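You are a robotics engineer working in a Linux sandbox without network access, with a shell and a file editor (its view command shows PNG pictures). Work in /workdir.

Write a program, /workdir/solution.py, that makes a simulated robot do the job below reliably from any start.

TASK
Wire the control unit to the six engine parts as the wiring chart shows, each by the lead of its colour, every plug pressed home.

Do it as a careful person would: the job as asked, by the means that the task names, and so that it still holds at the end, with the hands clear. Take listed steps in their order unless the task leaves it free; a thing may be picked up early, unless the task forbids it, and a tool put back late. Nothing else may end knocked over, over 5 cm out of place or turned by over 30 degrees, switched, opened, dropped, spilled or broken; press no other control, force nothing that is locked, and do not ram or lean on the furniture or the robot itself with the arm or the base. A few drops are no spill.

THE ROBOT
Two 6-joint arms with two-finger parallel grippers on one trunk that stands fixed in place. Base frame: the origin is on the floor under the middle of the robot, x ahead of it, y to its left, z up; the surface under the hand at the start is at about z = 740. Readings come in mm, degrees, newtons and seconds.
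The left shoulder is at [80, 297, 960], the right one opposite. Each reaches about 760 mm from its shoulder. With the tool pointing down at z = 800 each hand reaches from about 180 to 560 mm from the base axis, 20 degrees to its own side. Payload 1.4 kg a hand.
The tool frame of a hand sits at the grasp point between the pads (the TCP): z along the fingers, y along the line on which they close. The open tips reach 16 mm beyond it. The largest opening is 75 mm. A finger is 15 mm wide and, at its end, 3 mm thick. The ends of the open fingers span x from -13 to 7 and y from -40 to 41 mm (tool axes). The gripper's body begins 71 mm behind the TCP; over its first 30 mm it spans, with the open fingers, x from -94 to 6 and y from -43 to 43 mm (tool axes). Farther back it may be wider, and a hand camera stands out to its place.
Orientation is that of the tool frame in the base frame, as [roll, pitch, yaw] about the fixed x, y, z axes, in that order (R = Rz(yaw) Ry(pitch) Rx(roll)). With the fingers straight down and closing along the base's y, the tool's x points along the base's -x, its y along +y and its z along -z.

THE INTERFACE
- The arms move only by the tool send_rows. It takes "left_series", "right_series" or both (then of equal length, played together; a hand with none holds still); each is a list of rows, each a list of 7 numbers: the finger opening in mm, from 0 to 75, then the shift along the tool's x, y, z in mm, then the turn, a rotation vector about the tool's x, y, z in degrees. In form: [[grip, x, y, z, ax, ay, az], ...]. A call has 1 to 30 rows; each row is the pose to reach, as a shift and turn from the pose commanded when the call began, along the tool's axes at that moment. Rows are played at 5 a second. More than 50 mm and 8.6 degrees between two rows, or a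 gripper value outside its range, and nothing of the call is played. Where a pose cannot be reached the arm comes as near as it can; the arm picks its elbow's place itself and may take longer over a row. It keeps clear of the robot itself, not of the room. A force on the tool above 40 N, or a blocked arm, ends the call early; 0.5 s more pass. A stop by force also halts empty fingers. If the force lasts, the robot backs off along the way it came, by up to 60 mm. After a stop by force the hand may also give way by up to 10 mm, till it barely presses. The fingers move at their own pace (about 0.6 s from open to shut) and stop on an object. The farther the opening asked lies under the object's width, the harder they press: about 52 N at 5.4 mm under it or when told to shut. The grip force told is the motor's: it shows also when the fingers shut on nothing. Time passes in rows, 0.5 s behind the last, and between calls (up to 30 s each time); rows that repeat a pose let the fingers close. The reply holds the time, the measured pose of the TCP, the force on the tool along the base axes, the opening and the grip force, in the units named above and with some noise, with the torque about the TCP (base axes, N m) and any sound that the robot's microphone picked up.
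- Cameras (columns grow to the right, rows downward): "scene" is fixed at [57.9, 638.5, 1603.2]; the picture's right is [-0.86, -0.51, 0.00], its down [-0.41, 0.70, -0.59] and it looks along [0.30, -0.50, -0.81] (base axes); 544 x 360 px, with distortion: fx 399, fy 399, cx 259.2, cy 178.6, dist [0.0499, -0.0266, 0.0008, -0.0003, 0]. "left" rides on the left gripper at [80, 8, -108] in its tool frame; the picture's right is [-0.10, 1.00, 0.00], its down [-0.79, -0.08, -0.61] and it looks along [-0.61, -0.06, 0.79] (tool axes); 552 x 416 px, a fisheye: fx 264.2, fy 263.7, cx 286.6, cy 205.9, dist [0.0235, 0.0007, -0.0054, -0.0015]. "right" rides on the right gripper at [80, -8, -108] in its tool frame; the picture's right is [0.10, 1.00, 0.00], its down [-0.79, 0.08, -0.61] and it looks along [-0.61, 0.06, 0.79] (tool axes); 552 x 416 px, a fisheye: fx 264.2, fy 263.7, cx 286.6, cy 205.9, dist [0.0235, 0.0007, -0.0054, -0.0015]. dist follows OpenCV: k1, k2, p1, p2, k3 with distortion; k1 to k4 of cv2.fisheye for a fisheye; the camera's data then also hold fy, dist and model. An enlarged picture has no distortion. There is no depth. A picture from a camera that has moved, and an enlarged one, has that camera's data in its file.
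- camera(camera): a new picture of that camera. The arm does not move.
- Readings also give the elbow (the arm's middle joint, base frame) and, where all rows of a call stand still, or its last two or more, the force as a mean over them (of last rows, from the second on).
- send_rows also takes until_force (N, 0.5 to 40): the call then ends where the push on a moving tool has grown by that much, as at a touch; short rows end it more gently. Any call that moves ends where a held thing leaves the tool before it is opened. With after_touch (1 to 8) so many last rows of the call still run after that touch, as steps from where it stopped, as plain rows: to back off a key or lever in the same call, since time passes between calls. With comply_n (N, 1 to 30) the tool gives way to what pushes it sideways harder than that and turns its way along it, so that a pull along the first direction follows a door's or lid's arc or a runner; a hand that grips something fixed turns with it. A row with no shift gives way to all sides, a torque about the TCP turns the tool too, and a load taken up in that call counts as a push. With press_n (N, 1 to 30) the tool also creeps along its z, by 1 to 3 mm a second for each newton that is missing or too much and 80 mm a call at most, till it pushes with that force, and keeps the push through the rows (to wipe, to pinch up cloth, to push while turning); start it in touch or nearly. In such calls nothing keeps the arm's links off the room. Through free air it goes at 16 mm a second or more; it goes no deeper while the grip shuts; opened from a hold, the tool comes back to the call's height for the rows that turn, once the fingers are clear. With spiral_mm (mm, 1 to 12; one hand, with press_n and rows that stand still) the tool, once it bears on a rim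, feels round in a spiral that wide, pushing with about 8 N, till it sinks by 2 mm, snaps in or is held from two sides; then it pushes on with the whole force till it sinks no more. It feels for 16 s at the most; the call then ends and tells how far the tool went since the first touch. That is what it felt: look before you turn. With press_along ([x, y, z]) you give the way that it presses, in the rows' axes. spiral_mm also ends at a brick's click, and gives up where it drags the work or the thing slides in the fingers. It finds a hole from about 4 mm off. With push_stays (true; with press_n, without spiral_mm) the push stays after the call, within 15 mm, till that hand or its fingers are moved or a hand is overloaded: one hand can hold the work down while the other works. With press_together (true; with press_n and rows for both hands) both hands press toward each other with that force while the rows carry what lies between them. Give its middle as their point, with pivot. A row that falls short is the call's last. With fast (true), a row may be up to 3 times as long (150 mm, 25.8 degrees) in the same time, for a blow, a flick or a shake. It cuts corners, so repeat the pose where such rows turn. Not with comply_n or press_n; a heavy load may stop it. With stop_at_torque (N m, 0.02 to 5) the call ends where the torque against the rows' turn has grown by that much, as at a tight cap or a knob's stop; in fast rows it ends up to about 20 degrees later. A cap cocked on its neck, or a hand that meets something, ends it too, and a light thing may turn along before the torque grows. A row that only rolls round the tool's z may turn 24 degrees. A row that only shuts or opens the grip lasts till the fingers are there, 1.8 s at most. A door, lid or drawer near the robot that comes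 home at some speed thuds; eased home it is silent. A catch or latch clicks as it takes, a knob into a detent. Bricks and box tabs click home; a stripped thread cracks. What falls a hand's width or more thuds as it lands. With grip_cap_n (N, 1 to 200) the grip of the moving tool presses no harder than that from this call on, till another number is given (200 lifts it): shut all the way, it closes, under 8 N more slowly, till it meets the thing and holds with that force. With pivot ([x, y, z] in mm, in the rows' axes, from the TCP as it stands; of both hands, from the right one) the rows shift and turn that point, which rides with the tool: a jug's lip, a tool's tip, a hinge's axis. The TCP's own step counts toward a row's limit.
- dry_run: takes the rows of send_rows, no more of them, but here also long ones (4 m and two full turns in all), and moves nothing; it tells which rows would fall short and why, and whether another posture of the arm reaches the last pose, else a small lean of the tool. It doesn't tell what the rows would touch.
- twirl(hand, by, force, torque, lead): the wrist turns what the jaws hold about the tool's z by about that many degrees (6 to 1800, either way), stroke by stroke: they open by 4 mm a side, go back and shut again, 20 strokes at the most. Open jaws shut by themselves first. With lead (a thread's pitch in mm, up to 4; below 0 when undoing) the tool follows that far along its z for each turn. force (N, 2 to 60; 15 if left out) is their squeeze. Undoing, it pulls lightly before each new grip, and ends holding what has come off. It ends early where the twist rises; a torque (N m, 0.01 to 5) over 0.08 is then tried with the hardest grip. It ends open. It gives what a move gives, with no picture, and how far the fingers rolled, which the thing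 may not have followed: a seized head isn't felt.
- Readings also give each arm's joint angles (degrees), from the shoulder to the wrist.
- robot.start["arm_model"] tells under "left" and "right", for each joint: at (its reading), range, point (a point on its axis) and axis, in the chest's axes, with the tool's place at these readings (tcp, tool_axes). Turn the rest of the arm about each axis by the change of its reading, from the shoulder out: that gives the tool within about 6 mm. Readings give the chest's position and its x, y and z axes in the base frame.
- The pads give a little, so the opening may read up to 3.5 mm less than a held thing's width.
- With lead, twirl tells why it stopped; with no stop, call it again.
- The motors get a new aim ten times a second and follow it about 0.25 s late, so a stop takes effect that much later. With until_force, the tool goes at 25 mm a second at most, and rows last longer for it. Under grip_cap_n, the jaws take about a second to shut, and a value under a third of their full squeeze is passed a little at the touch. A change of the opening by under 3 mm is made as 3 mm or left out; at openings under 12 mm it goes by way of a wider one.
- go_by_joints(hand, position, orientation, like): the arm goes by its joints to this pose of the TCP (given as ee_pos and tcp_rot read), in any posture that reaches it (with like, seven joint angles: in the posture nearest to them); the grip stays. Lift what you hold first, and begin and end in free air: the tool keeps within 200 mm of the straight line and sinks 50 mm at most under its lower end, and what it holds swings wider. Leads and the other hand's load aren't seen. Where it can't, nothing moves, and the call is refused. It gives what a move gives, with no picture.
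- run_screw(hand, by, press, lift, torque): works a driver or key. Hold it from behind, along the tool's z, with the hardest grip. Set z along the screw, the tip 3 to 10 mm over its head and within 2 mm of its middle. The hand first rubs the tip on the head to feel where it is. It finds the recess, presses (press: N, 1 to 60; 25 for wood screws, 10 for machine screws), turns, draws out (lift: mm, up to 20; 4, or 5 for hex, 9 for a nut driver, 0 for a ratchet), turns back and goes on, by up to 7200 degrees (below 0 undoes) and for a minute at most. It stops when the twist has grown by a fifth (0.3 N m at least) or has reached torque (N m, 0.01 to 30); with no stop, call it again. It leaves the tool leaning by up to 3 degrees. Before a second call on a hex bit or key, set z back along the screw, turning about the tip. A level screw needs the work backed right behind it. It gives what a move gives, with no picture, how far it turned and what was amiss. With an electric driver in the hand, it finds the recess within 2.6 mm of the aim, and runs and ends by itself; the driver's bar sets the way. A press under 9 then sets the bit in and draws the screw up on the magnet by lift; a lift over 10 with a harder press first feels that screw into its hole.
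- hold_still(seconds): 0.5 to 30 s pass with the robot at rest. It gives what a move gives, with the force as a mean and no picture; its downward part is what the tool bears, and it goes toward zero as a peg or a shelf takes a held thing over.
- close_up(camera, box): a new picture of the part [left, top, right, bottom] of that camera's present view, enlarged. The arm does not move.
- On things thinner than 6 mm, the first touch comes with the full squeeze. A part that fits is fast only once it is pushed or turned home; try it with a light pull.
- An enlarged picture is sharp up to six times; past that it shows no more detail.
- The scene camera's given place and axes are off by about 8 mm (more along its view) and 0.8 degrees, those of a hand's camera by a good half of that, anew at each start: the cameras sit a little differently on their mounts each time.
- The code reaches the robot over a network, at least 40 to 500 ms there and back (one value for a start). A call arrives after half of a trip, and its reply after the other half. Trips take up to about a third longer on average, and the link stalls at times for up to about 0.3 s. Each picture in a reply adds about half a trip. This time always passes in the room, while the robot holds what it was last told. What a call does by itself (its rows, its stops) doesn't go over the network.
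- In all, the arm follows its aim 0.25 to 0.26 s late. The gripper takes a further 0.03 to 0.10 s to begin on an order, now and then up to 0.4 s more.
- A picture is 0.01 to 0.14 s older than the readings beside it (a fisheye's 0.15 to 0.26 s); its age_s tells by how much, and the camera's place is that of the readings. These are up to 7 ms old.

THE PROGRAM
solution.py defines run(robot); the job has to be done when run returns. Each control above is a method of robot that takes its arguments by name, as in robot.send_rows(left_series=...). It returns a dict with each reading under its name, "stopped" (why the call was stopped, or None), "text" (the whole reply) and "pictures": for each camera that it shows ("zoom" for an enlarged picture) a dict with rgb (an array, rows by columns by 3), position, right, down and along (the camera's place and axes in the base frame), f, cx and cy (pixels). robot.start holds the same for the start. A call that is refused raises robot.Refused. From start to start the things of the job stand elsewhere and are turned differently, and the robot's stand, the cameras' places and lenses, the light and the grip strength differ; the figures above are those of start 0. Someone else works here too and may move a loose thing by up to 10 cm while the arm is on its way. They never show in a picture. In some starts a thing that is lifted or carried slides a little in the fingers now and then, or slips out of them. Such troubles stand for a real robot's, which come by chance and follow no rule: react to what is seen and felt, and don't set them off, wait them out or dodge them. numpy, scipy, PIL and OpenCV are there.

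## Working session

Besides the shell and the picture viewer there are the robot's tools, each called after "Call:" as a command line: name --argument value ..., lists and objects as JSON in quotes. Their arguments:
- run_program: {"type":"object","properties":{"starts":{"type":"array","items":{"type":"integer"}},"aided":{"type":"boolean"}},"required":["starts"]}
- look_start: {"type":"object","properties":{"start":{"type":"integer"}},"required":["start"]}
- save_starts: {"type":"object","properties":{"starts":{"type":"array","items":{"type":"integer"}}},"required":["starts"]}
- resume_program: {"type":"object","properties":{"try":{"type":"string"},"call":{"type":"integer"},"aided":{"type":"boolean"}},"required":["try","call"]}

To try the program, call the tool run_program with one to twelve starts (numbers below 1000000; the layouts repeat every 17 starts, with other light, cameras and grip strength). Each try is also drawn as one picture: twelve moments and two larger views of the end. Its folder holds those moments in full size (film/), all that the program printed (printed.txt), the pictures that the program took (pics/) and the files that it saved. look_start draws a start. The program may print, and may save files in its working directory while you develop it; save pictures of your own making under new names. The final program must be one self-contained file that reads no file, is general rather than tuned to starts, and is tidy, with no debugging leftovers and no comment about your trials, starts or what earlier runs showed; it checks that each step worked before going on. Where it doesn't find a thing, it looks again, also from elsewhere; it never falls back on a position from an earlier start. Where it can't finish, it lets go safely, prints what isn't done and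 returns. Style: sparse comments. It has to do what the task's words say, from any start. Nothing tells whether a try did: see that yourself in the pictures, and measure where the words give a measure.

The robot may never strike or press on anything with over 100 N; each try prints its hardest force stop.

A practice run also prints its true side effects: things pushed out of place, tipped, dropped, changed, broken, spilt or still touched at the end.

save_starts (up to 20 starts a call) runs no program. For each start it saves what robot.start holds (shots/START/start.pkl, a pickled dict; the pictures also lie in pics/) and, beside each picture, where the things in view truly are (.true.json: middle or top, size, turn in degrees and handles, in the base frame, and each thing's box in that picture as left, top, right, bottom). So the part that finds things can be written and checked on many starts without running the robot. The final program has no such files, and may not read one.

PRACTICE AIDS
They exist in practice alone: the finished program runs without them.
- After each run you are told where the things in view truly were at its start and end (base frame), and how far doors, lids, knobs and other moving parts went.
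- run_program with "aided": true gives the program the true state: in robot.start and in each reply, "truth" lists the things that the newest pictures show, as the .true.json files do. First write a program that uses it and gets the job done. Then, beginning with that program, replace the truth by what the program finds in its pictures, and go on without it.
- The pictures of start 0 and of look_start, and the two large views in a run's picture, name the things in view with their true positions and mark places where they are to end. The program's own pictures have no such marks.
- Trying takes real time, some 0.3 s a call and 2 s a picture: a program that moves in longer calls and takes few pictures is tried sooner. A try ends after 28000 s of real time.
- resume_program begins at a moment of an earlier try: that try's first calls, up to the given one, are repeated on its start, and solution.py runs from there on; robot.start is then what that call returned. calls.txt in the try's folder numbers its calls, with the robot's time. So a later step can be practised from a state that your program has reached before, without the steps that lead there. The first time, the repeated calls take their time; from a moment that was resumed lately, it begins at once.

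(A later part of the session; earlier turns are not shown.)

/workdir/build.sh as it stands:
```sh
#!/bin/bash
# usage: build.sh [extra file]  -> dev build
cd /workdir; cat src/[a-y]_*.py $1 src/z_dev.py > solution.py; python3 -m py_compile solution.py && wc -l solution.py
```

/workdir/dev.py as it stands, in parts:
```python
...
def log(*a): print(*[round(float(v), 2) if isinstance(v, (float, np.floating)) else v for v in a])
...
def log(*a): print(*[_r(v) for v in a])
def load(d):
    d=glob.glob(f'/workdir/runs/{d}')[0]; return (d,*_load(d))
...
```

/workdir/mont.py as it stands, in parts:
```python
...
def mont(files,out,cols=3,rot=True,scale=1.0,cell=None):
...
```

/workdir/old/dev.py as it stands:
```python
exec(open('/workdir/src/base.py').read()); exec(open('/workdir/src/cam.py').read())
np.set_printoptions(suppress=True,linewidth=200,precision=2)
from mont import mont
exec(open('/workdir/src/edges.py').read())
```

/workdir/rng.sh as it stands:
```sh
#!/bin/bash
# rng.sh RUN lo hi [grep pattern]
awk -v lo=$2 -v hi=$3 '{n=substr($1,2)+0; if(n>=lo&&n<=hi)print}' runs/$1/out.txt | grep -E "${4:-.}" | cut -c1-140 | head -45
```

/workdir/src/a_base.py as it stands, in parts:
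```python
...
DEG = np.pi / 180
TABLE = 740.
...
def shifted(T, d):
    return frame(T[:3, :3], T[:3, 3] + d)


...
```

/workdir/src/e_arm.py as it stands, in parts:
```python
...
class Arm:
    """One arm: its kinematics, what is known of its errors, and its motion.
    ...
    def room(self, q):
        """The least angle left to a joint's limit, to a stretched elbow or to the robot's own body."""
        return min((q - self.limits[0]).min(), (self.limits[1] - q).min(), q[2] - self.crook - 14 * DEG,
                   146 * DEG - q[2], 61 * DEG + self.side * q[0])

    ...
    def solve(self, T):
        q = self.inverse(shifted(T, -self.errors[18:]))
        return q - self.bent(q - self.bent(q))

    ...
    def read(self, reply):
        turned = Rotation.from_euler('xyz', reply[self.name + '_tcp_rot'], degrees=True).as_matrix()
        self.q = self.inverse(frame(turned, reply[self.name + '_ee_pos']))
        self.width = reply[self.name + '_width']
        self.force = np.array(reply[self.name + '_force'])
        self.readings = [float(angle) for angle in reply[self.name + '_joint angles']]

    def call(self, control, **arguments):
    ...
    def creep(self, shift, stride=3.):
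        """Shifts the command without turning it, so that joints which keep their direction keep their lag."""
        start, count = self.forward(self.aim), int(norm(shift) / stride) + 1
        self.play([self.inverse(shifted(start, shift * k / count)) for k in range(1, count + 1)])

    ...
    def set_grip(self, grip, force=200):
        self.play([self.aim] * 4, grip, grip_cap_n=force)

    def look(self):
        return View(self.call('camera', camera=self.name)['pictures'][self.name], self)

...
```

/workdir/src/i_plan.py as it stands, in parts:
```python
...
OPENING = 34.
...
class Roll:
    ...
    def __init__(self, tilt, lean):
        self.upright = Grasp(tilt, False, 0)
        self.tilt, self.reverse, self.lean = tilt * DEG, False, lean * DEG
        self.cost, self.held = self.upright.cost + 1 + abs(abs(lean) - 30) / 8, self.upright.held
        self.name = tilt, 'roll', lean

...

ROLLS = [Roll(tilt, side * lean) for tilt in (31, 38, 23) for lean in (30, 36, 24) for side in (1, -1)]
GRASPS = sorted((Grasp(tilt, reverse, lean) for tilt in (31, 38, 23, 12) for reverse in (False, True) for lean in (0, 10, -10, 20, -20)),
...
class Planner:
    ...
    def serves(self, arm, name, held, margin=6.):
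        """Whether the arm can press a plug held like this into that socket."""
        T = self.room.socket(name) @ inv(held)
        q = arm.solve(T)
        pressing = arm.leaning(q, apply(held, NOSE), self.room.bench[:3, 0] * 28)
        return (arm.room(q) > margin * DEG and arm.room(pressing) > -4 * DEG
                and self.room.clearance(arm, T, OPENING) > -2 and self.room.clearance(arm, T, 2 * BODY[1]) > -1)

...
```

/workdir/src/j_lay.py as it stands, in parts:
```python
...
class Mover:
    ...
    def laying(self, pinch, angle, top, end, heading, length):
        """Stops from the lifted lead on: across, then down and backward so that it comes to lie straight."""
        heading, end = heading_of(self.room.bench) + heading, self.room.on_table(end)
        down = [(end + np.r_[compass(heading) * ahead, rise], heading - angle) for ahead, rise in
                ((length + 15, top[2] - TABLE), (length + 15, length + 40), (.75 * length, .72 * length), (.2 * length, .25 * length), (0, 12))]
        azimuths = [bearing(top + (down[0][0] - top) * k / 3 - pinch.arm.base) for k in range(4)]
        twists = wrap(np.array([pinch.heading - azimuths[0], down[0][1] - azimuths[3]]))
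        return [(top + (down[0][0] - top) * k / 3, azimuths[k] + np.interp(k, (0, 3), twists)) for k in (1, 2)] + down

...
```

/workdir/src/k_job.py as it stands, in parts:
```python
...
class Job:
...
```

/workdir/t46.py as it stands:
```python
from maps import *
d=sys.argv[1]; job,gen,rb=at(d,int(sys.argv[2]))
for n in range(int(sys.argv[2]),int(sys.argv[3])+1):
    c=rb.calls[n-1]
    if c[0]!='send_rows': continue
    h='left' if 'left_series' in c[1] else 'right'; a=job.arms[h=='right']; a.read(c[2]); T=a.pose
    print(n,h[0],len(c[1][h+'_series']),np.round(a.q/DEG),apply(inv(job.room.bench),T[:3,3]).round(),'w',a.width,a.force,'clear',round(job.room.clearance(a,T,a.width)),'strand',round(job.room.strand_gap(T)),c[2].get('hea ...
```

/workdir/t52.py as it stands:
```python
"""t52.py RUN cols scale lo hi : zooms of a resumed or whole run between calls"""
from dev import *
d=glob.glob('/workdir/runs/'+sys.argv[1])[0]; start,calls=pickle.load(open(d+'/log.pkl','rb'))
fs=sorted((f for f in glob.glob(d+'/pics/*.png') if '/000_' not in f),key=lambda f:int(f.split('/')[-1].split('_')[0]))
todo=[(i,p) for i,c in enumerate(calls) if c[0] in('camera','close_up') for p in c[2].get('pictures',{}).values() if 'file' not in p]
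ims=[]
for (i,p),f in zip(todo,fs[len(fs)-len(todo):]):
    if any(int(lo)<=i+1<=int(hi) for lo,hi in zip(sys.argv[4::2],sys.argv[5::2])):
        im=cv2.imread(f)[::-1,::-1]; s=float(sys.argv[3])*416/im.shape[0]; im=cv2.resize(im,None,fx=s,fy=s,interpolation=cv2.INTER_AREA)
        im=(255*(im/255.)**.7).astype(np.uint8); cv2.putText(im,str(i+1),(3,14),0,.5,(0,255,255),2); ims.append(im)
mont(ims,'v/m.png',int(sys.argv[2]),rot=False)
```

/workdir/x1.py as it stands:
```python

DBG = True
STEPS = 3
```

```bash
cd /workdir && cut -c1-150 runs/035_start62/out.txt | grep -vE "bench|held|nose|press" | head -90; python3 t52.py 035_start62 5 0.62 530 700
```

```text
[530] STEP blue
[533] inspect blue 0.75 0.52 [337.69  66.11 751.1 ] [-95.55  -1.72 -37.04]
[534] inspect blue 0.63 0.64 [375.37 123.12 748.45] [-101.79   -2.85  -83.02]
[534] best 7.84 AIR
[534] PLAN blue [-109.44   26.62] -101.79 left (23 roll -24) AIR 7.84
[536] inspect blue 0.47 0.53 [369.49 120.45 753.7 ] [-107.86   -9.5    82.  ]
[539] inspect blue 0.29 0.68 [371.17 120.81 754.93] [-106.43   -8.46   87.42]
[541] tip [ 0.6   0.92 12.94] [ 1.9 -1.7 -0.2] 23.9
[542] tip [ 0.38 -0.55  6.55] [-1.  -0.3  1. ] 23.9
[543] tip [ 0.02 -0.07  3.44] [ 0.  -0.6  1.4] 23.9
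[544] tip [ 0.47 -0.58  1.53] [-1.6  0.   1.8] 23.9
[545] tip [  2.19 -18.26  -7.86] [ 3.2 -0.2  1.9] 23.8
[546] tip [  1.63 -18.82  -8.03] [ 4.7 -0.8 -0.4] 23.9
[547] tip [ -0.79 -21.87  -7.43] [ 4.2 -0.8 -1. ] 23.9
[549] light 22.8
[554] flat 19.8 [ 2.98 -1.12  2.29] [1.1 0.5 7.3]
[556] grip 19.0
[567] sight 0.85 [-0.02  1.03 -0.21  0.21  1.26  0.11]
[578] touch [ 0.83 -0.23  0.53]
[581] HEARD snap
[583] SEATED AIR
[583] STEP blue
[586] inspect blue 0.69 0.94 [336.24  65.69 751.79] [-107.08   -2.98  -87.91]
[586] best 4.26 1
[586] PLAN blue [-148.61  -30.75] -107.08 left (31 roll -24) 1 4.26
[588] inspect blue 0.43 0.78 [333.2   61.85 752.02] [-106.99   -3.48  -88.97]
[591] inspect blue 0.11 0.72 [332.92  61.76 753.96] [-107.75   -3.17  -89.2 ]
[593] tip [-0.16 -3.4  10.84] [-4.   2.6  0.8] 24.1
[594] tip [0.53 1.58 7.06] [-5.8  2.8  1.1] 24.1
[595] tip [0.68 2.76 4.76] [ 0.6 -0.1  0.4] 24.1
[596] tip [1.16 1.21 1.56] [ 1.1 -1.   3.4] 24.1
[597] tip [  1.69 -16.25  -6.66] [ 2.4 -0.9  2.5] 24.3
[598] tip [  0.26 -16.67  -6.41] [ 3.  -1.4 -0.5] 24.1
[599] tip [  0.35 -19.53  -6.53] [ 3.6 -2.  -0.1] 24.1
[601] light 23.4
[605] STEP blue
[609] inspect blue 0.59 0.57 [326.7   71.3  750.22] [-101.33    2.41   35.86]
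[609] best 7.69 1
[609] PLAN blue [-158.14  -25.12] -101.33 left (31 False -10) 1 7.69
[611] inspect blue 0.58 0.96 [325.9   67.61 752.37] [-110.31  -10.67  -87.16]
[614] inspect blue 0.1 0.62 [324.15  67.25 754.94] [-110.    -12.01  -87.14]
[614] best 6.2 1
[614] PLAN blue [-160.7   -29.17] -110.0 left (23 roll -24) 1 6.2
[616] inspect blue 0.66 0.99 [321.57  68.93 755.96] [-110.13  -11.71  -87.89]
[619] inspect blue 0.56 0.97 [322.15  69.34 756.26] [-109.96  -11.48  -88.09]
[621] tip [ 0.73 -2.18 11.43] [-1.   1.3  0.6] 23.8
[622] tip [-0.13 -1.39  6.29] [-3.2  2.   1.5] 23.8
[623] tip [0.14 0.17 3.96] [-5.2  1.9  2.1] 23.8
[624] tip [0.03 2.22 2.03] [-1.6  1.   2.4] 23.9
[625] tip [  1.19 -15.45  -7.33] [ 3.  -1.2  1.2] 23.9
[626] tip [  0.14 -16.64  -7.37] [ 2.4 -1.7 -0.6] 23.9
[627] tip [ -0.08 -18.89  -7.28] [ 2.7 -1.7 -0.6] 23.9
[629] light 23.6
[634] flat 22.0 [ 2.41 -1.55  3.15] [ 1.7  0.  11.1]
[636] grip 19.2
[645] sight 0.73 [ 1.75  0.96  0.32 -0.12  1.53  0.4 ]
[646] TROUBLE the left arm cannot reach that far
[646] lay [-70.  -0.] [-37.24  12.    -0.  ] 19.2
[655] cpu 10.05
```

```bash
cd /workdir && ./rng.sh 035_start62 600 606; ./rng.sh 035_start62 634 655; python3 t52.py 035_start62 6 0.52 539 556 591 646
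```

```text
[601] light 23.4
[603] TROUBLE the left arm stopped short: stopped in row 9 (left hand): the held thing left the tool; the commanded pose is now the measured
[605] STEP blue
[634] flat 22.0 [ 2.41 -1.55  3.15] [ 1.7  0.  11.1]
[636] grip 19.2
[638] held 0.37 0.05 0.35 [-1.64  0.16 -0.15  0.5  25.97 -0.33] 19.2
[645] sight 0.73 [ 1.75  0.96  0.32 -0.12  1.53  0.4 ]
[646] held 0.39 0.65 0.37 [-0.8   0.65  0.79  0.28  2.07 -0.49] 19.2
[646] bench 0.58 [ 0.58  1.18  0.69 -0.18  0.04  0.06]
[646] nose [-69.59  -5.16  -0.39] [ 0.32  2.52 -0.79] [ 0.3 -0.4  1.5]
[646] TROUBLE the left arm cannot reach that far
[646] lay [-70.  -0.] [-37.24  12.    -0.  ] 19.2
[655] cpu 10.05
```

View /workdir/v/m.png

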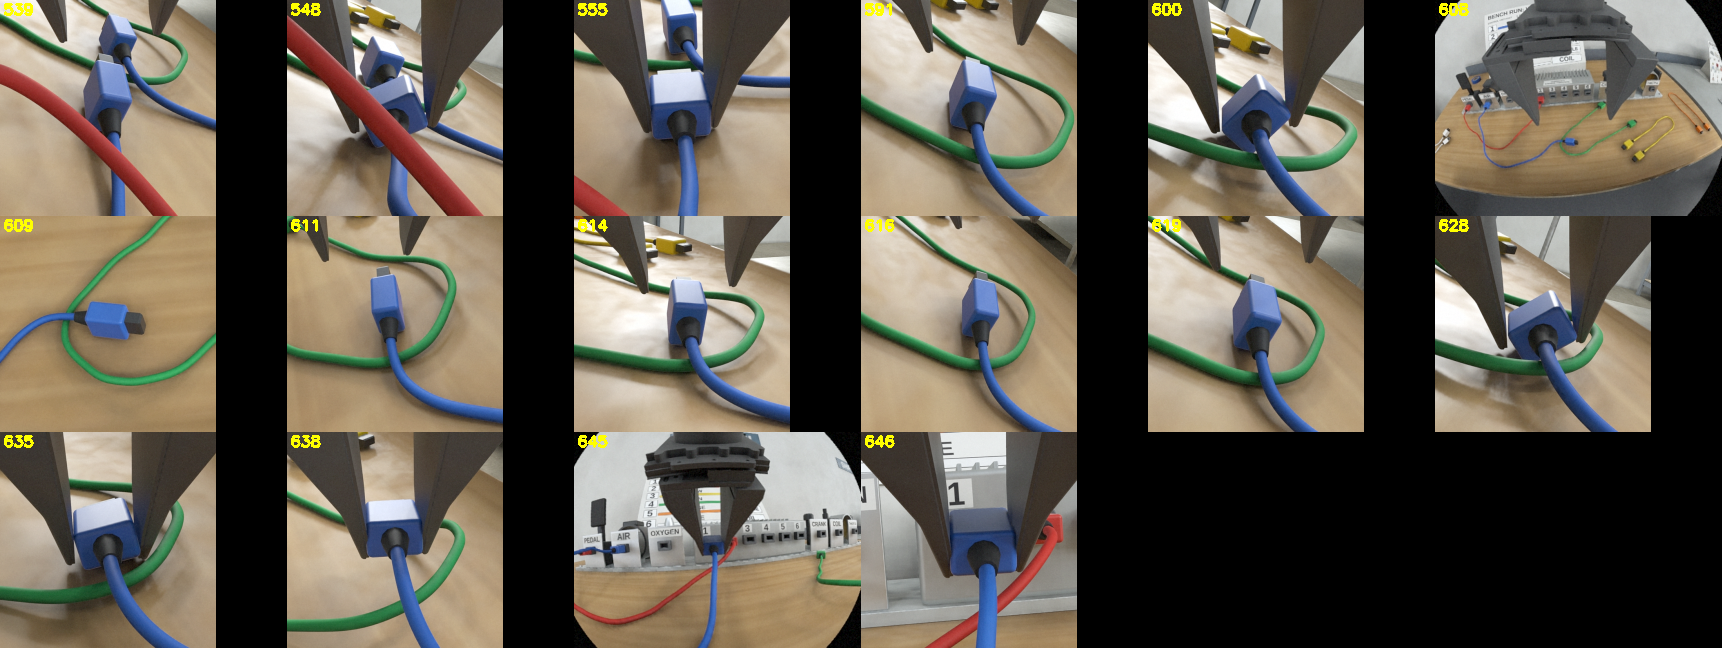

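```bash
cd /workdir && python3 - <<'E'
p='src/i_plan.py'; s=open(p).read()
s=s.replace("abs(abs(lean) - 30) / 8","abs(abs(lean) - 33) / 5")
s=s.replace("for lean in (30, 36, 24) for side","for lean in (33, 38, 28) for side")
open(p,'w').write(s)
E
./build.sh x1.py; cat dev.py; python3 - <<'E'
import pickle,numpy as np
s,c=pickle.load(open('runs/035_start62/log.pkl','rb'))
for i in range(636,648):
    r=c[i][2]
    if 'left_joint angles' in r: print(i+1,c[i][0],r['left_ee_pos'],r['left_tcp_rot'],r['left_joint angles'])
print(s['arm_model']['left']['range'])
E
```

```text
2286 solution.py
import glob,pickle,json,os,sys,time
for _f in sorted(glob.glob('/workdir/src/[a-y]_*.py')): exec(compile(open(_f).read(),_f,'exec'))
np.set_printoptions(suppress=True,linewidth=200,precision=2)
from mont import mont
class Fake:
    def __init__(s,start): s.start=start
def start_of(n): return pickle.load(open(f'/workdir/shots/{n}/start.pkl','rb'))
def draw(view,pts,col=(255,0,255),im=None,r=18):
    if im is None: im=np.clip(view.rgb[...,::-1],0,255).astype(np.uint8).copy()
    for u in view.project(pts):
        if np.abs(u).max()<3000: cv2.circle(im,(int(u[0]*16),int(u[1]*16)),r,col,-1,cv2.LINE_AA,4)
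    return im
def eul(T): return Rotation.from_matrix(T[:3,:3]).as_euler('xyz',degrees=True)
def label(im,t):
    im=im[::-1,::-1].copy(); cv2.putText(im,str(t),(4,18),0,.6,(0,255,255),2); return im
def log(*a): print(*[round(float(v), 2) if isinstance(v, (float, np.floating)) else v for v in a])
_z=open('/workdir/src/z_dev.py').read(); exec(_z[_z.index('def _load'):_z.index('class Recorder')]); exec(_z[_z.index('def _r('):_z.index('def log')])
def log(*a): print(*[_r(v) for v in a])
def load(d):
    d=glob.glob(f'/workdir/runs/{d}')[0]; return (d,*_load(d))
def picture(d,i,calls):
    (k,p),=calls[i][2]['pictures'].items(); p=dict(p); p['rgb']=cv2.imread(p['file'])[...,::-1].copy(); return k,p
class Replay:
    class Refused(Exception): pass
    class End(BaseException): pass
    def __init__(s,d,stop=None): s.d,s.start,s.calls=load(d); s.i=0; s.stop=stop or len(s.calls)
    def __getattr__(s,name):
        def call(**kw):
            if s.i>=s.stop or s.calls[s.i][0]!=name: raise s.End(f'{s.i} {name}')
            r=dict(s.calls[s.i][2])
            if r.get('pictures') and name in('camera','close_up'): k,p=picture(s.d,s.i,s.calls); r['pictures']={k:p}
            s.i+=1
            if 'refused' in r: raise s.Refused(r['refused'])
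            return r
        return call

def views(d):
    d,start,calls=load(d); rb=Fake(start); arms={h:Arm(rb,h) for h in('left','right')}
    def gen():
        for i,(n,kw,r) in enumerate(calls):
            if n in('camera','close_up'): yield i,View(picture(d,i,calls)[1],arms[kw['camera']])
            elif 'left_width' in r:
                for a in arms.values(): a.read(r)
    return arms,gen()
def truth(s):
    out={}
    for c in('left','right','scene'):
        j=json.load(open(f'/workdir/shots/{s}/pics/000_{c}.true.json'))
        for t in (j if isinstance(j,list) else j['things']):
            if 'plug' in t['name']: out[(t['name'].split()[0],*np.round(t['centre'][:2]))]=t
    return [(k[0],np.array(t['centre']),t) for k,t in out.items()]
def moves(d):
    """yield arm, list of row aims, q before, q after, reply, kw (assumes no resync)"""
    d,start,calls=load(d); rb=Fake(start); arms={h:Arm(rb,h) for h in('left','right')}
    for i,(n,kw,r) in enumerate(calls):
        if n=='go_by_joints' and 'refused' not in r:
            a=arms[kw['hand']]; a.aim=a.inverse(frame(Rotation.from_euler('xyz',kw['orientation'],degrees=True).as_matrix(),kw['position'])); a.read(r)
        if n!='send_rows' or 'refused' in r: continue
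        for h,a in arms.items():
            q0=a.q.copy(); a.read(r)
            if h+'_series' in kw:
                S=a.forward(a.aim); aims=[a.aim]+[a.inverse(nudged(S,np.array(row[1:])*(1,1,1,DEG,DEG,DEG))) for row in kw[h+'_series']]; a.aim=aims[-1]
                yield i,a,aims,q0,a.q.copy(),r,kw
                if r['stopped']: a.aim=a.q.copy()
def replay(d,stop,extra=None,hook=None):
    """runs the program on a recorded try up to a call; returns nothing, use hooks"""
    g=globals()
    if extra: exec(compile(open(extra).read(),extra,'exec'),g)
    if hook: hook(g)
    rb=Replay(d,stop); g['RB']=rb
    try: g['run'](rb)
    except Replay.End as e: pass
def show_fit(view,T,edges,colour,reach=4,crop=None,scale=1):
    im=np.clip(view.rgb[...,::-1],0,255).astype(np.uint8)
    im=cv2.resize(im,None,fx=scale,fy=scale,interpolation=cv2.INTER_CUBIC)
    if len(edges):
      uv,n,steps,st=edge_profiles(view,T,edges,reach,colour)
      for u,nn,s in zip(uv,n,st):
        u=(u+.5)*scale-.5
        cv2.circle(im,(int(u[0]*16),int(u[1]*16)),22,(0,255,0) if s.max()>.02 and abs(steps[s.argmax()])<1.5 else (0,0,255),-1,cv2.LINE_AA,4)
    if crop is not None:
        c=((view.project(apply(T,edges[:,:3]).mean(0))+.5)*scale).astype(int); im=np.pad(im,((crop,crop),(crop,crop),(0,0)))[c[1]:c[1]+2*crop,c[0]:c[0]+2*crop]
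    return im

def calibrated(d, n=26):
    """replays the calibration, then yields (call index, view) with calibrated arms"""
    rb=Replay(d); job=Job(rb); g=globals(); keep=g['log']; g['log']=lambda *a:None
    for arm in job.arms[::-1]: job.calibrate(arm)
    g['log']=keep
    def gen(want=None):
        for i,(n,kw,r) in enumerate(rb.calls):
            if n in('camera','close_up'):
                if want is None or i in want: yield i,View(picture(rb.d,i,rb.calls)[1],job.arms[kw['camera']=='right'])
            elif 'left_width' in r:
                for a in job.arms: a.read(r)
    return job,gen
COL=dict(red=(0,0,255),orange=(0,140,255),yellow=(0,255,255),green=(0,200,0),blue=(255,80,0),white=(255,255,255))
def show_map(sv,legs={},marks=(),text='',k=1.3):
    mk=np.zeros((*CELLS.shape[:2],3),np.uint8); mk[sv.range<619]=40
    for c in COL: mk=np.maximum(mk,(np.maximum(sv.cables[c]*.7,sv.bodies[c])[...,None]*COL[c]).astype(np.uint8))
    mk=cv2.resize(mk,None,fx=k,fy=k)
    px=lambda P:((((np.asarray(P,float)-CELLS[0,0])[...,::-1]/CELL+.5)*k-.5)*16).astype(np.int32)
    for c,ls in legs.items():
        for l in ls: cv2.polylines(mk,[px(l)],False,(255,0,255),1,cv2.LINE_AA,4); cv2.circle(mk,tuple(px(l[49])),50,(255,255,0),1,cv2.LINE_AA,4)
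    for y in SOCKETS.values(): cv2.circle(mk,tuple(px((0,y))),50,(150,150,150),-1,cv2.LINE_AA,4)
    for m in marks: cv2.polylines(mk,[px(m)],False,(255,255,0),1,cv2.LINE_AA,4)
    mk=mk[int(20*k):int(198*k),int(20*k):int(660*k)][::-1,::-1].copy(); cv2.putText(mk,str(text),(3,14),0,.5,(0,255,255),1); return mk
637 send_rows [307.2, 87.1, 785.5] [-178.2, 23.7, 72.9] [36.0, 24.3, 0.0, 122.4, 27.0, 67.0, -70.2]
639 send_rows [313.7, 96.2, 825.7] [-179.4, 21.9, 79.8] [35.3, 17.1, 0.0, 121.1, 32.6, 69.9, -63.5]
640 send_rows [333.4, 116.5, 807.3] [175.6, 20.0, 97.3] [33.3, 16.8, 0.0, 127.4, 19.2, 77.9, -46.9]
641 send_rows [348.3, 135.2, 793.3] [171.6, 23.0, 116.0] [31.0, 16.7, 0.0, 133.8, 5.7, 84.9, -30.2]
642 send_rows [363.1, 152.5, 785.4] [169.2, 29.9, 135.1] [29.0, 16.5, 0.0, 140.0, -8.1, 92.6, -13.7]
643 send_rows [375.7, 169.1, 784.8] [172.3, 39.4, 156.9] [27.0, 16.4, 0.0, 146.1, -21.4, 100.2, 3.1]
644 send_rows [387.6, 186.4, 791.7] [-175.7, 48.7, -175.7] [25.1, 16.4, 0.0, 152.2, -34.9, 107.6, 19.8]
647 send_rows [404.0, 134.8, 809.7] [-178.0, 42.7, 162.5] [26.8, 16.3, 0.0, 138.9, -17.8, 94.3, 6.8]
648 send_rows [409.0, 96.0, 820.6] [-176.4, 39.5, 147.1] [28.0, 18.9, 0.0, 128.9, -7.0, 83.3, -3.8]
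[[-148.0, 173.0], [-88.0, 118.0], [0.0, 0.0], [2.0, 175.0], [-88.0, 88.0], [2.0, 178.0], [-118.0, 118.0]]
```

```bash
cd /workdir && python3 - <<'E'
p='src/i_plan.py'; s=open(p).read()
s=s.replace("""        return (arm.room(q) > margin * DEG and arm.room(pressing) > -4 * DEG
""","""        return (arm.room(q) > margin * DEG and arm.room(pressing) > -4 * DEG and arm.room(arm.solve(shifted(T, -58 * X))) > -2 * DEG
""")
open(p,'w').write(s)
E
./rng.sh 031_start62 1060 1125; python3 t46.py 031_start62 1082 1110; python3 maps.py 031_start62 1060 1125
```

```text
[1073] STEP white
[1084] legs blue ((1.93 [-14. -96.]) (1.44 [-154.   12.]))
[1084] legs orange ((1.79 [-196. -566.]) (1.78 [-196. -504.]))
[1084] legs white ((1.94 [-114.   50.]) (1.61 [-116.    4.]) (1.54 [-120.  -24.]) (1.44 [-102.  102.]))
[1084] blockers ()
[1084] PLAN stage white right [-146.52 -165.85] ([-250. -155.] -50.0 225.0 3.32 5.14 96.95 -96.95)
[1086] recentre 0.82 [ 2 -2] 0.0
[1091] pinch 2.7 [0.24 0.69 1.4 ] [ 0.1 -1.1  6. ]
[1105] STEP white
[1106] HEARD thud, thud, thud
[1118] best inf None
1083 r 13 [-22. -24. 121.  70.  -3. -27.] [-265. -461.  197.] w 75.0 [ 2.4 -0.2  0.6] clear 40 strand 100 
1085 r 18 [ 39.  27. 112.  30.   8.  50.] [-147. -166.   18.] w 22.4 [-0.4 -0.3  1.8] clear 40 strand 61 
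1087 r 3 [ 39.  30. 112.  27.   8.  49.] [-144. -169.   -2.] w 22.4 [-1.  -0.1  1.4] clear 40 strand 48 
1088 r 4 [ 39.  31. 113.  24.   8.  49.] [-144. -168.  -14.] w 22.4 [-0.7  1.3  2.2] clear 40 strand 41 
1089 r 3 [ 39.  33. 113.  23.   8.  49.] [-145. -168.  -23.] w 22.4 [0.5 0.  1.3] clear 40 strand 37 
1090 r 3 [ 39.  33. 114.  21.   8.  49.] [-145. -168.  -29.] w 22.2 [-0.5 -0.4  6.5] clear 40 strand 34 
1091 r 4 [ 39.  33. 114.  21.   8.  49.] [-144. -167.  -29.] w 2.7 [ 0.1 -1.1  6. ] clear 40 strand 34 
1092 r 5 [ 36.  34. 102.  39.  -0.  47.] [-142. -157.   15.] w 2.5 [-0.3 -1.3 -1.5] clear 40 strand 58 
1093 r 5 [41. 33. 82. 58. -1. 52.] [-134. -110.   99.] w 2.7 [-4.4 -5.1 -1.1] clear 40 strand 100 
1094 r 5 [45. 37. 58. 74. -1. 55.] [-130.  -64.  177.] w 2.7 [-4.1 -3.8 -3.1] clear 40 strand 100 
1095 r 5 [47. 35. 43. 77. -2. 58.] [-125.  -26.  264.] w 2.7 [-4.2 -3.  -5.6] clear 40 strand 100 
1096 r 5 [42. 30. 50. 79. -2. 37.] [-117.  -91.  263.] w 2.7 [3.3 3.8 1.1] clear 40 strand 100 
1097 r 5 [35. 23. 59. 78. -1. 16.] [-108. -160.  264.] w 2.7 [ 0.   0.6 -1.4] clear 40 strand 100 
1098 r 5 [28. 14. 71. 75. -0. -7.] [-104. -236.  265.] w 2.7 [4.3 2.5 2.3] clear 40 strand 100 
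1099 r 5 [ 19.  11.  74.  77.   0. -29.] [ -96. -308.  263.] w 2.7 [2.1 2.4 1.4] clear 40 strand 100 
1100 r 2 [ 15.  11.  76.  79.   0. -37.] [ -97. -335.  262.] w 2.7 [ 2.6  2.1 -1.2] clear 40 strand 100 
1101 r 4 [ 15.  11.  76.  79.   0. -37.] [ -97. -335.  262.] w 2.7 [2.2 1.6 0.1] clear 40 strand 100 
1102 r 30 [ 52.  38. 103.  44.  -1.  -1.] [-232. -161.   -2.] w 2.5 [-1.6 -2.4  1.2] clear 14 strand 97 
1103 r 6 [55. 49. 93. 52. -1.  3.] [-246. -147.  -23.] w 2.5 [-1.1 -3.1  1.1] clear 10 strand 98 
1104 r 4 [55. 49. 93. 52. -1.  3.] [-246. -147.  -23.] w 21.5 [-0.7 -1.9  0.8] clear 9 strand 98 
1105 r 6 [56. 44. 93. 58. -1.  4.] [-256. -149.   14.] w 21.5 [ 0.9  1.7 -1.3] clear 18 strand 100 
1106 r 15 [ 24. -24. 121.  70.   3.  18.] [-266. -324.  197.] w 75.0 [-0.1  0.4  0.7] clear 40 strand 100 thud, thud, thud
1108 r 9 [-22. -25. 122.  70.  -3. -27.] [-268. -459.  196.] w 75.0 [-1.   1.1 -0.1] clear 40 strand 100 
1110 r 13 [ 45. -10. 112.  68.   5.  40.] [-265. -229.  197.] w 75.0 [-1.1 -1.9 -2. ] clear 40 strand 100 
```

View /workdir/v/m.png

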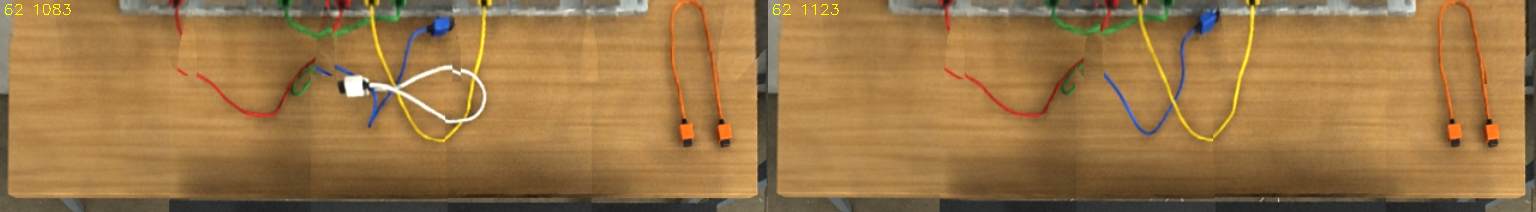

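```bash
cd /workdir && cat > x5.py <<'E'

STEPS = 1
_follow = Arm.follow
def _snap(arm):
    arm.call('close_up', camera='scene', box=[130, 40, 470, 300])
def _fol(self, path, grip=None, stride=30., rest=0):
    if self.grip < 10 and stride == 16:
        for q in path:
            _follow(self, [q], grip, stride); _snap(self)
    else:
        _follow(self, path, grip, stride, rest)
        if self.grip < 10: _snap(self)
Arm.follow = _fol
_lg = Job.let_go
def _letgo(self, arm, grip=OPENING - 3):
    self.plug = None
    arm.set_grip(grip); _snap(arm)
    arm.creep(Z * 45 - X * 10, 8); _snap(arm); arm.look()
Job.let_go = _letgo
E
printf "031_start62 1073\n031_start62 530\n" > resume.txt; ./build.sh x5.py; ls runs/031_start62/film | head -20
```

```text
2302 solution.py
00_0s.png
01_79s.png
02_179s.png
03_365s.png
04_702s.png
05_964s.png
06_1189s.png
07_1624s.png
08_2220s.png
09_2731s.png
10_3191s.png
11_3660s.png
```

View /workdir/start0/pics/000_scene.png

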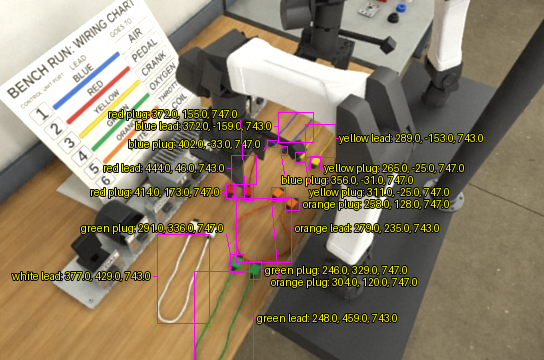

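```bash
cd /workdir && sed -i 's/box=\[130, 40, 470, 300\]/box=[190, 20, 390, 230]/' x5.py && ./build.sh x5.py
```

```text
2302 solution.py
```

Call:
resume_program --try "031_start62" --call 1073

```text
start 62: the program ran to its end; ended at 2019 s after 58 calls; force stops 0; side effects: none; picture: runs/036_start62/film.png
truly, at the start (base frame, mm): blue lead middle [486.0, -127.0, 781.0]; blue plug middle [438.0, -32.0, 747.0], turned 29.0 degrees; blue plug middle [478.0, -10.0, 747.0], turned 29.0 degrees; red lead middle [387.0, -37.0, 743.0]; red plug middle [397.0, 93.0, 747.0], turned -14.0 degrees; red plug middle [442.0, 81.0, 747.0], turned -14.0 degrees; yellow lead middle [332.0, -221.0, 743.0]; yellow plug middle [259.0, -113.0, 747.0], turned 24.0 degrees; yellow plug middle [301.0, -94.0, 747.0], turned 24.0 degrees; green lead middle [313.0, 415.0, 743.0]; green plug middle [252.0, 300.0, 747.0], turned 162.0 degrees; green plug middle [296.0, 286.0, 747.0], turned 162.0 degrees; orange lead middle [270.0, 162.0, 743.0]; orange plug middle [263.0, 32.0, 747.0], turned -173.0 degrees; orange plug middle [308.0, 38.0, 747.0], turned -173.0 degrees; white lead middle [467.0, 362.0, 769.0]
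truly, at the end (base frame, mm): blue lead middle [367.0, 109.0, 766.0]; blue plug middle [477.0, 192.0, 788.0], turned 85.0 degrees; blue plug middle [474.0, 3.0, 752.0], turned -63.0 degrees; red lead middle [383.0, 307.0, 763.0]; red plug middle [479.0, 452.0, 788.0], turned -90.0 degrees; red plug middle [478.0, 151.0, 787.0], turned -95.0 degrees; yellow lead middle [362.0, 6.0, 767.0]; yellow plug middle [479.0, 110.0, 788.0], turned -90.0 degrees; yellow plug middle [479.0, -86.0, 788.0], turned -90.0 degrees; green lead middle [411.0, 190.0, 777.0]; green plug middle [479.0, 266.0, 788.0], turned 91.0 degrees; green plug middle [479.0, 70.0, 788.0], turned 89.0 degrees; orange lead middle [422.0, -426.0, 745.0]; orange plug middle [295.0, -475.0, 747.0], turned -80.0 degrees; orange plug middle [295.0, -414.0, 747.0], turned -81.0 degrees; white lead middle [254.0, -68.0, 763.0]
Not done: blue plug in socket AIR, orange plug in socket 5, white plug in socket 6, white plug in socket COIL, orange plug in socket THROTTLE.
```

```bash
cd /workdir; cut -c1-150 runs/036_start62/out.txt; python3 - <<'E'
from dev import *
fs=sorted(glob.glob('runs/036_start62/pics/*.png'),key=lambda f:int(f.split('/')[-1].split('_')[0]))
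print([f.split('/')[-1] for f in fs[-18:]])
ims=[]
for f in fs[-15:]:
    im=cv2.imread(f); s=330/im.shape[0]; im=cv2.resize(im,None,fx=s,fy=s,interpolation=cv2.INTER_AREA); cv2.putText(im,f.split('/')[-1][:-4],(3,14),0,.5,(0,255,255),2); ims.append(im)
mont(ims,'v/m.png',5,rot=False)
E
```

```text
[1073] STEP white
[1084] legs blue ((1.94 [-14. -96.]) (1.42 [-154.   12.]))
[1084] legs orange ((1.68 [-198. -564.]) (1.64 [-196. -502.]))
[1084] legs white ((1.95 [-112.   50.]) (1.63 [-116.    6.]) (1.58 [-102.  104.]) (1.54 [-118.  -24.]))
[1084] blockers ()
[1084] PLAN stage white right [-144.02 -165.52] ([-250. -170.] -50.0 225.0 3.02 4.9 95.68 -95.68)
[1086] recentre 0.83 [ 1 -3] 0.0
[1091] pinch 2.7 [-0.07 -0.7   1.31] [-1.5  0.1  5.1]
[1131] cpu 4.0
['1165_zoom.png', '1167_zoom.png', '1169_zoom.png', '1171_zoom.png', '1173_zoom.png', '1175_zoom.png', '1177_zoom.png', '1179_zoom.png', '1182_zoom.png', '1184_zoom.png', '1186_zoom.png', '1188_zoom.png', '1190_zoom.png', '1192_zoom.png', '1194_zoom.png', '1196_zoom.png', '1199_zoom.png', '1200_right.png']
```

View /workdir/v/m.png

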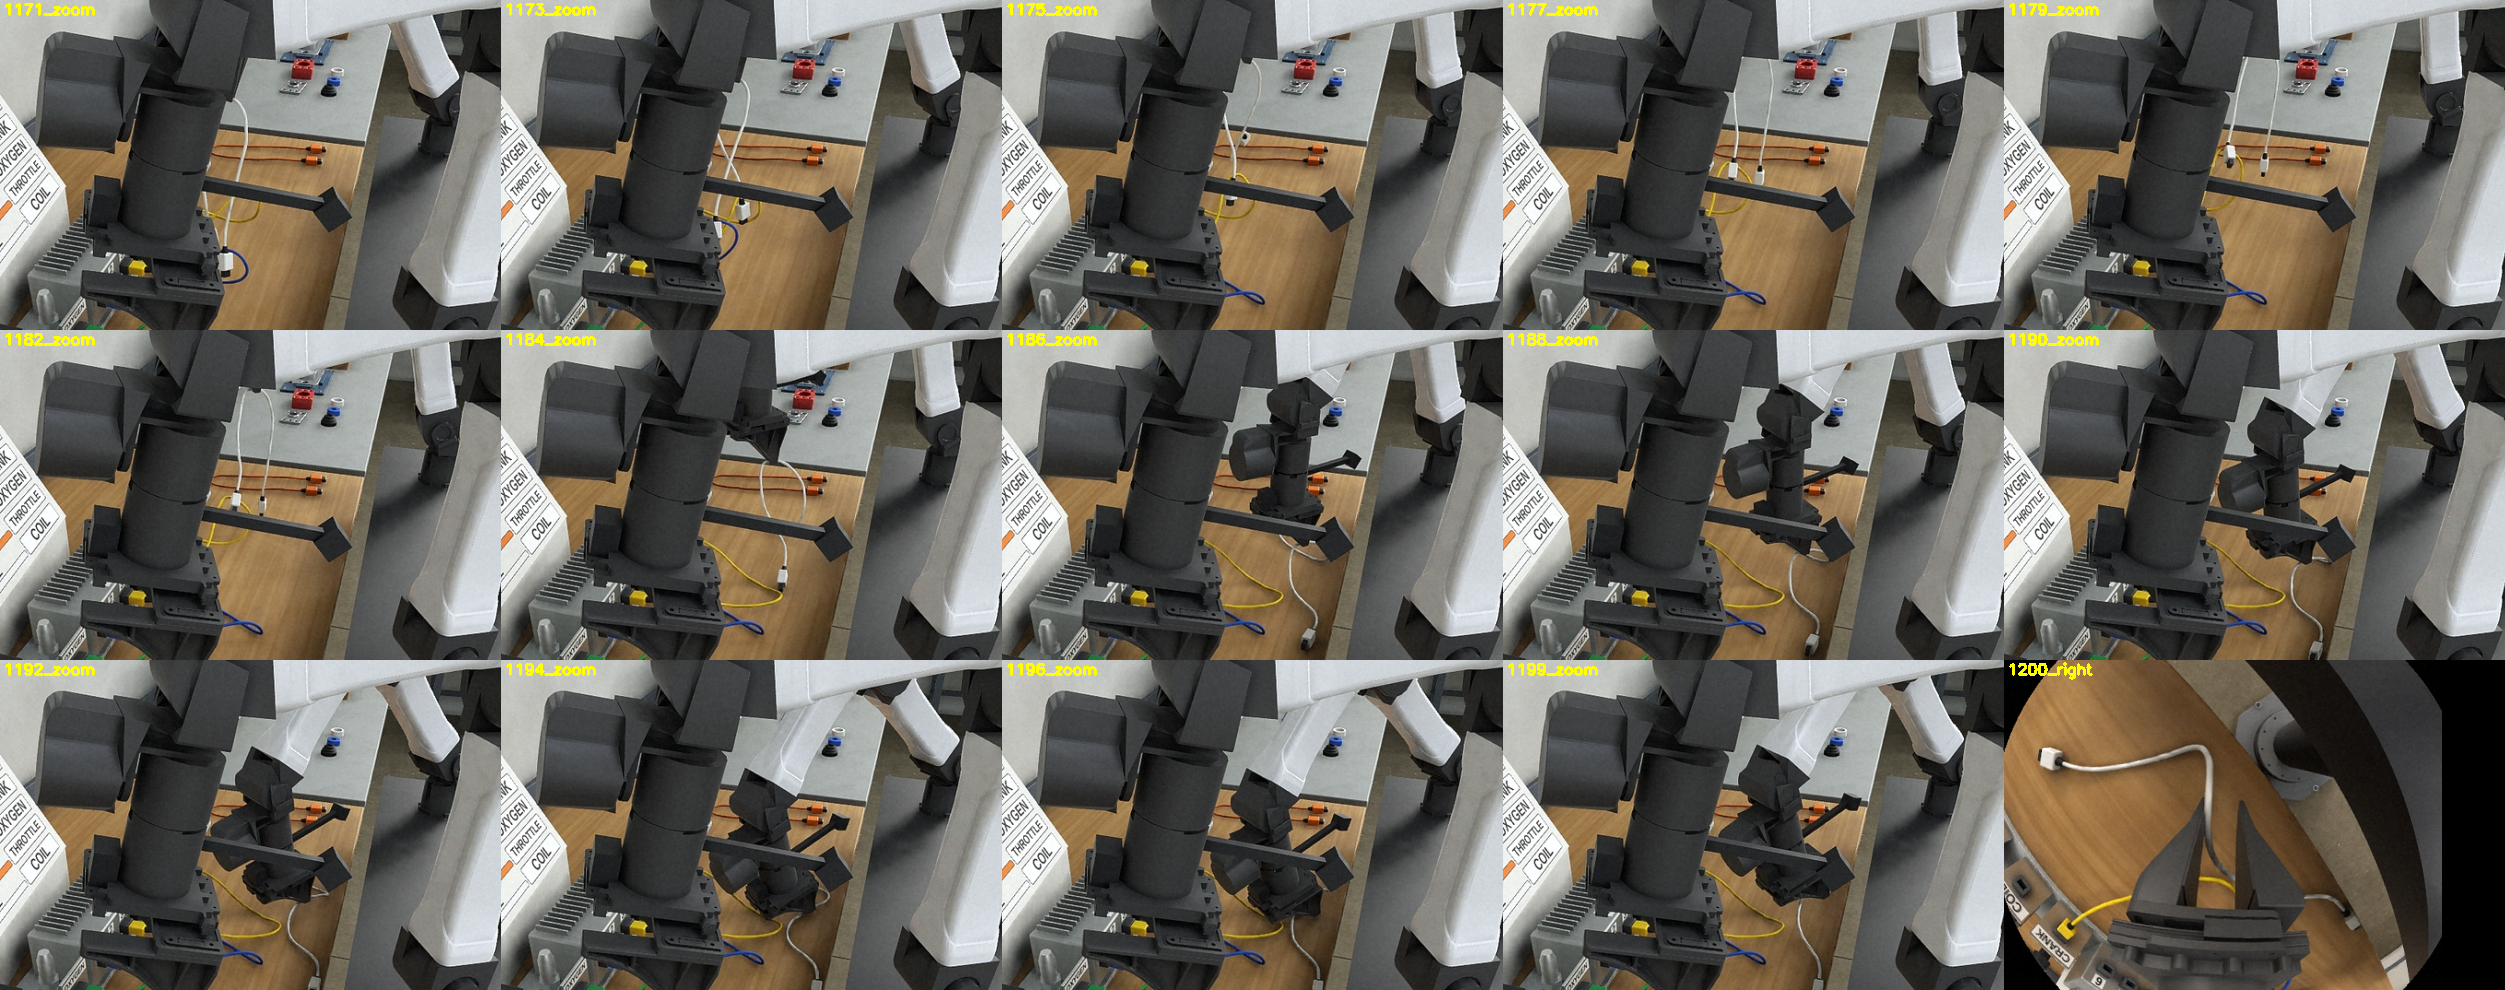

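```bash
cd /workdir && python3 - <<'E'
p='src/j_lay.py'; s=open(p).read()
old="((length + 15, top[2] - TABLE), (length + 15, length + 40), (.75 * length, .72 * length), (.2 * length, .25 * length), (0, 12))]"
new="((length + 15, top[2] - TABLE), (length + 15, length + 40), (.72 * length, .92 * length), (.36 * length, .62 * length),\n                 (.1 * length, .25 * length), (0, 12))]"
assert old in s
s=s.replace(old,new); open(p,'w').write(s)
E
./build.sh x5.py
cat > t53.py <<'E'
from dev import *
fs=sorted(glob.glob(f'runs/{sys.argv[1]}/pics/*.png'),key=lambda f:int(f.split('/')[-1].split('_')[0]))
ims=[]
for f in fs[-int(sys.argv[2]):]:
    im=cv2.imread(f); s=260/im.shape[0]; im=cv2.resize(im,None,fx=s,fy=s,interpolation=cv2.INTER_AREA); cv2.putText(im,f.split('/')[-1][:-4],(3,14),0,.5,(0,255,255),2); ims.append(im)
mont(ims,'v/m.png',int(sys.argv[3]),rot=False)
E
```

```text
2303 solution.py
```

Call:
resume_program --try "031_start62" --call 1073

```text
start 62: the program ran to its end; ended at 2019 s after 60 calls; force stops 0; side effects: none; picture: runs/037_start62/film.png
truly, at the start (base frame, mm): blue lead middle [486.0, -127.0, 781.0]; blue plug middle [438.0, -32.0, 747.0], turned 29.0 degrees; blue plug middle [478.0, -10.0, 747.0], turned 29.0 degrees; red lead middle [387.0, -37.0, 743.0]; red plug middle [397.0, 93.0, 747.0], turned -14.0 degrees; red plug middle [442.0, 81.0, 747.0], turned -14.0 degrees; yellow lead middle [332.0, -221.0, 743.0]; yellow plug middle [259.0, -113.0, 747.0], turned 24.0 degrees; yellow plug middle [301.0, -94.0, 747.0], turned 24.0 degrees; green lead middle [313.0, 415.0, 743.0]; green plug middle [252.0, 300.0, 747.0], turned 162.0 degrees; green plug middle [296.0, 286.0, 747.0], turned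 162.0 degrees; orange lead middle [270.0, 162.0, 743.0]; orange plug middle [263.0, 32.0, 747.0], turned -173.0 degrees; orange plug middle [308.0, 38.0, 747.0], turned -173.0 degrees; white lead middle [467.0, 362.0, 769.0]
truly, at the end (base frame, mm): blue lead middle [367.0, 112.0, 767.0]; blue plug middle [477.0, 192.0, 788.0], turned 85.0 degrees; blue plug middle [470.0, 3.0, 751.0], turned -67.0 degrees; red lead middle [383.0, 307.0, 763.0]; red plug middle [479.0, 452.0, 788.0], turned -90.0 degrees; red plug middle [478.0, 151.0, 787.0], turned -95.0 degrees; yellow lead middle [362.0, 8.0, 765.0]; yellow plug middle [479.0, 110.0, 788.0], turned -90.0 degrees; yellow plug middle [479.0, -86.0, 788.0], turned -90.0 degrees; green lead middle [411.0, 190.0, 777.0]; green plug middle [479.0, 266.0, 788.0], turned 91.0 degrees; green plug middle [479.0, 70.0, 788.0], turned 89.0 degrees; orange lead middle [422.0, -426.0, 745.0]; orange plug middle [295.0, -475.0, 747.0], turned -80.0 degrees; orange plug middle [295.0, -414.0, 747.0], turned -81.0 degrees; white lead middle [300.0, -145.0, 751.0]
Not done: blue plug in socket AIR, orange plug in socket 5, white plug in socket 6, white plug in socket COIL, orange plug in socket THROTTLE.
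```

```bash
cd /workdir; grep PLAN runs/037_start62/out.txt; python3 t53.py 037_start62 12 4
```

```text
[1084] PLAN stage white right [-138.57 -167.  ] ([-235. -155.] -60.0 230.0 2.95 4.98 99.61 -99.61)
```

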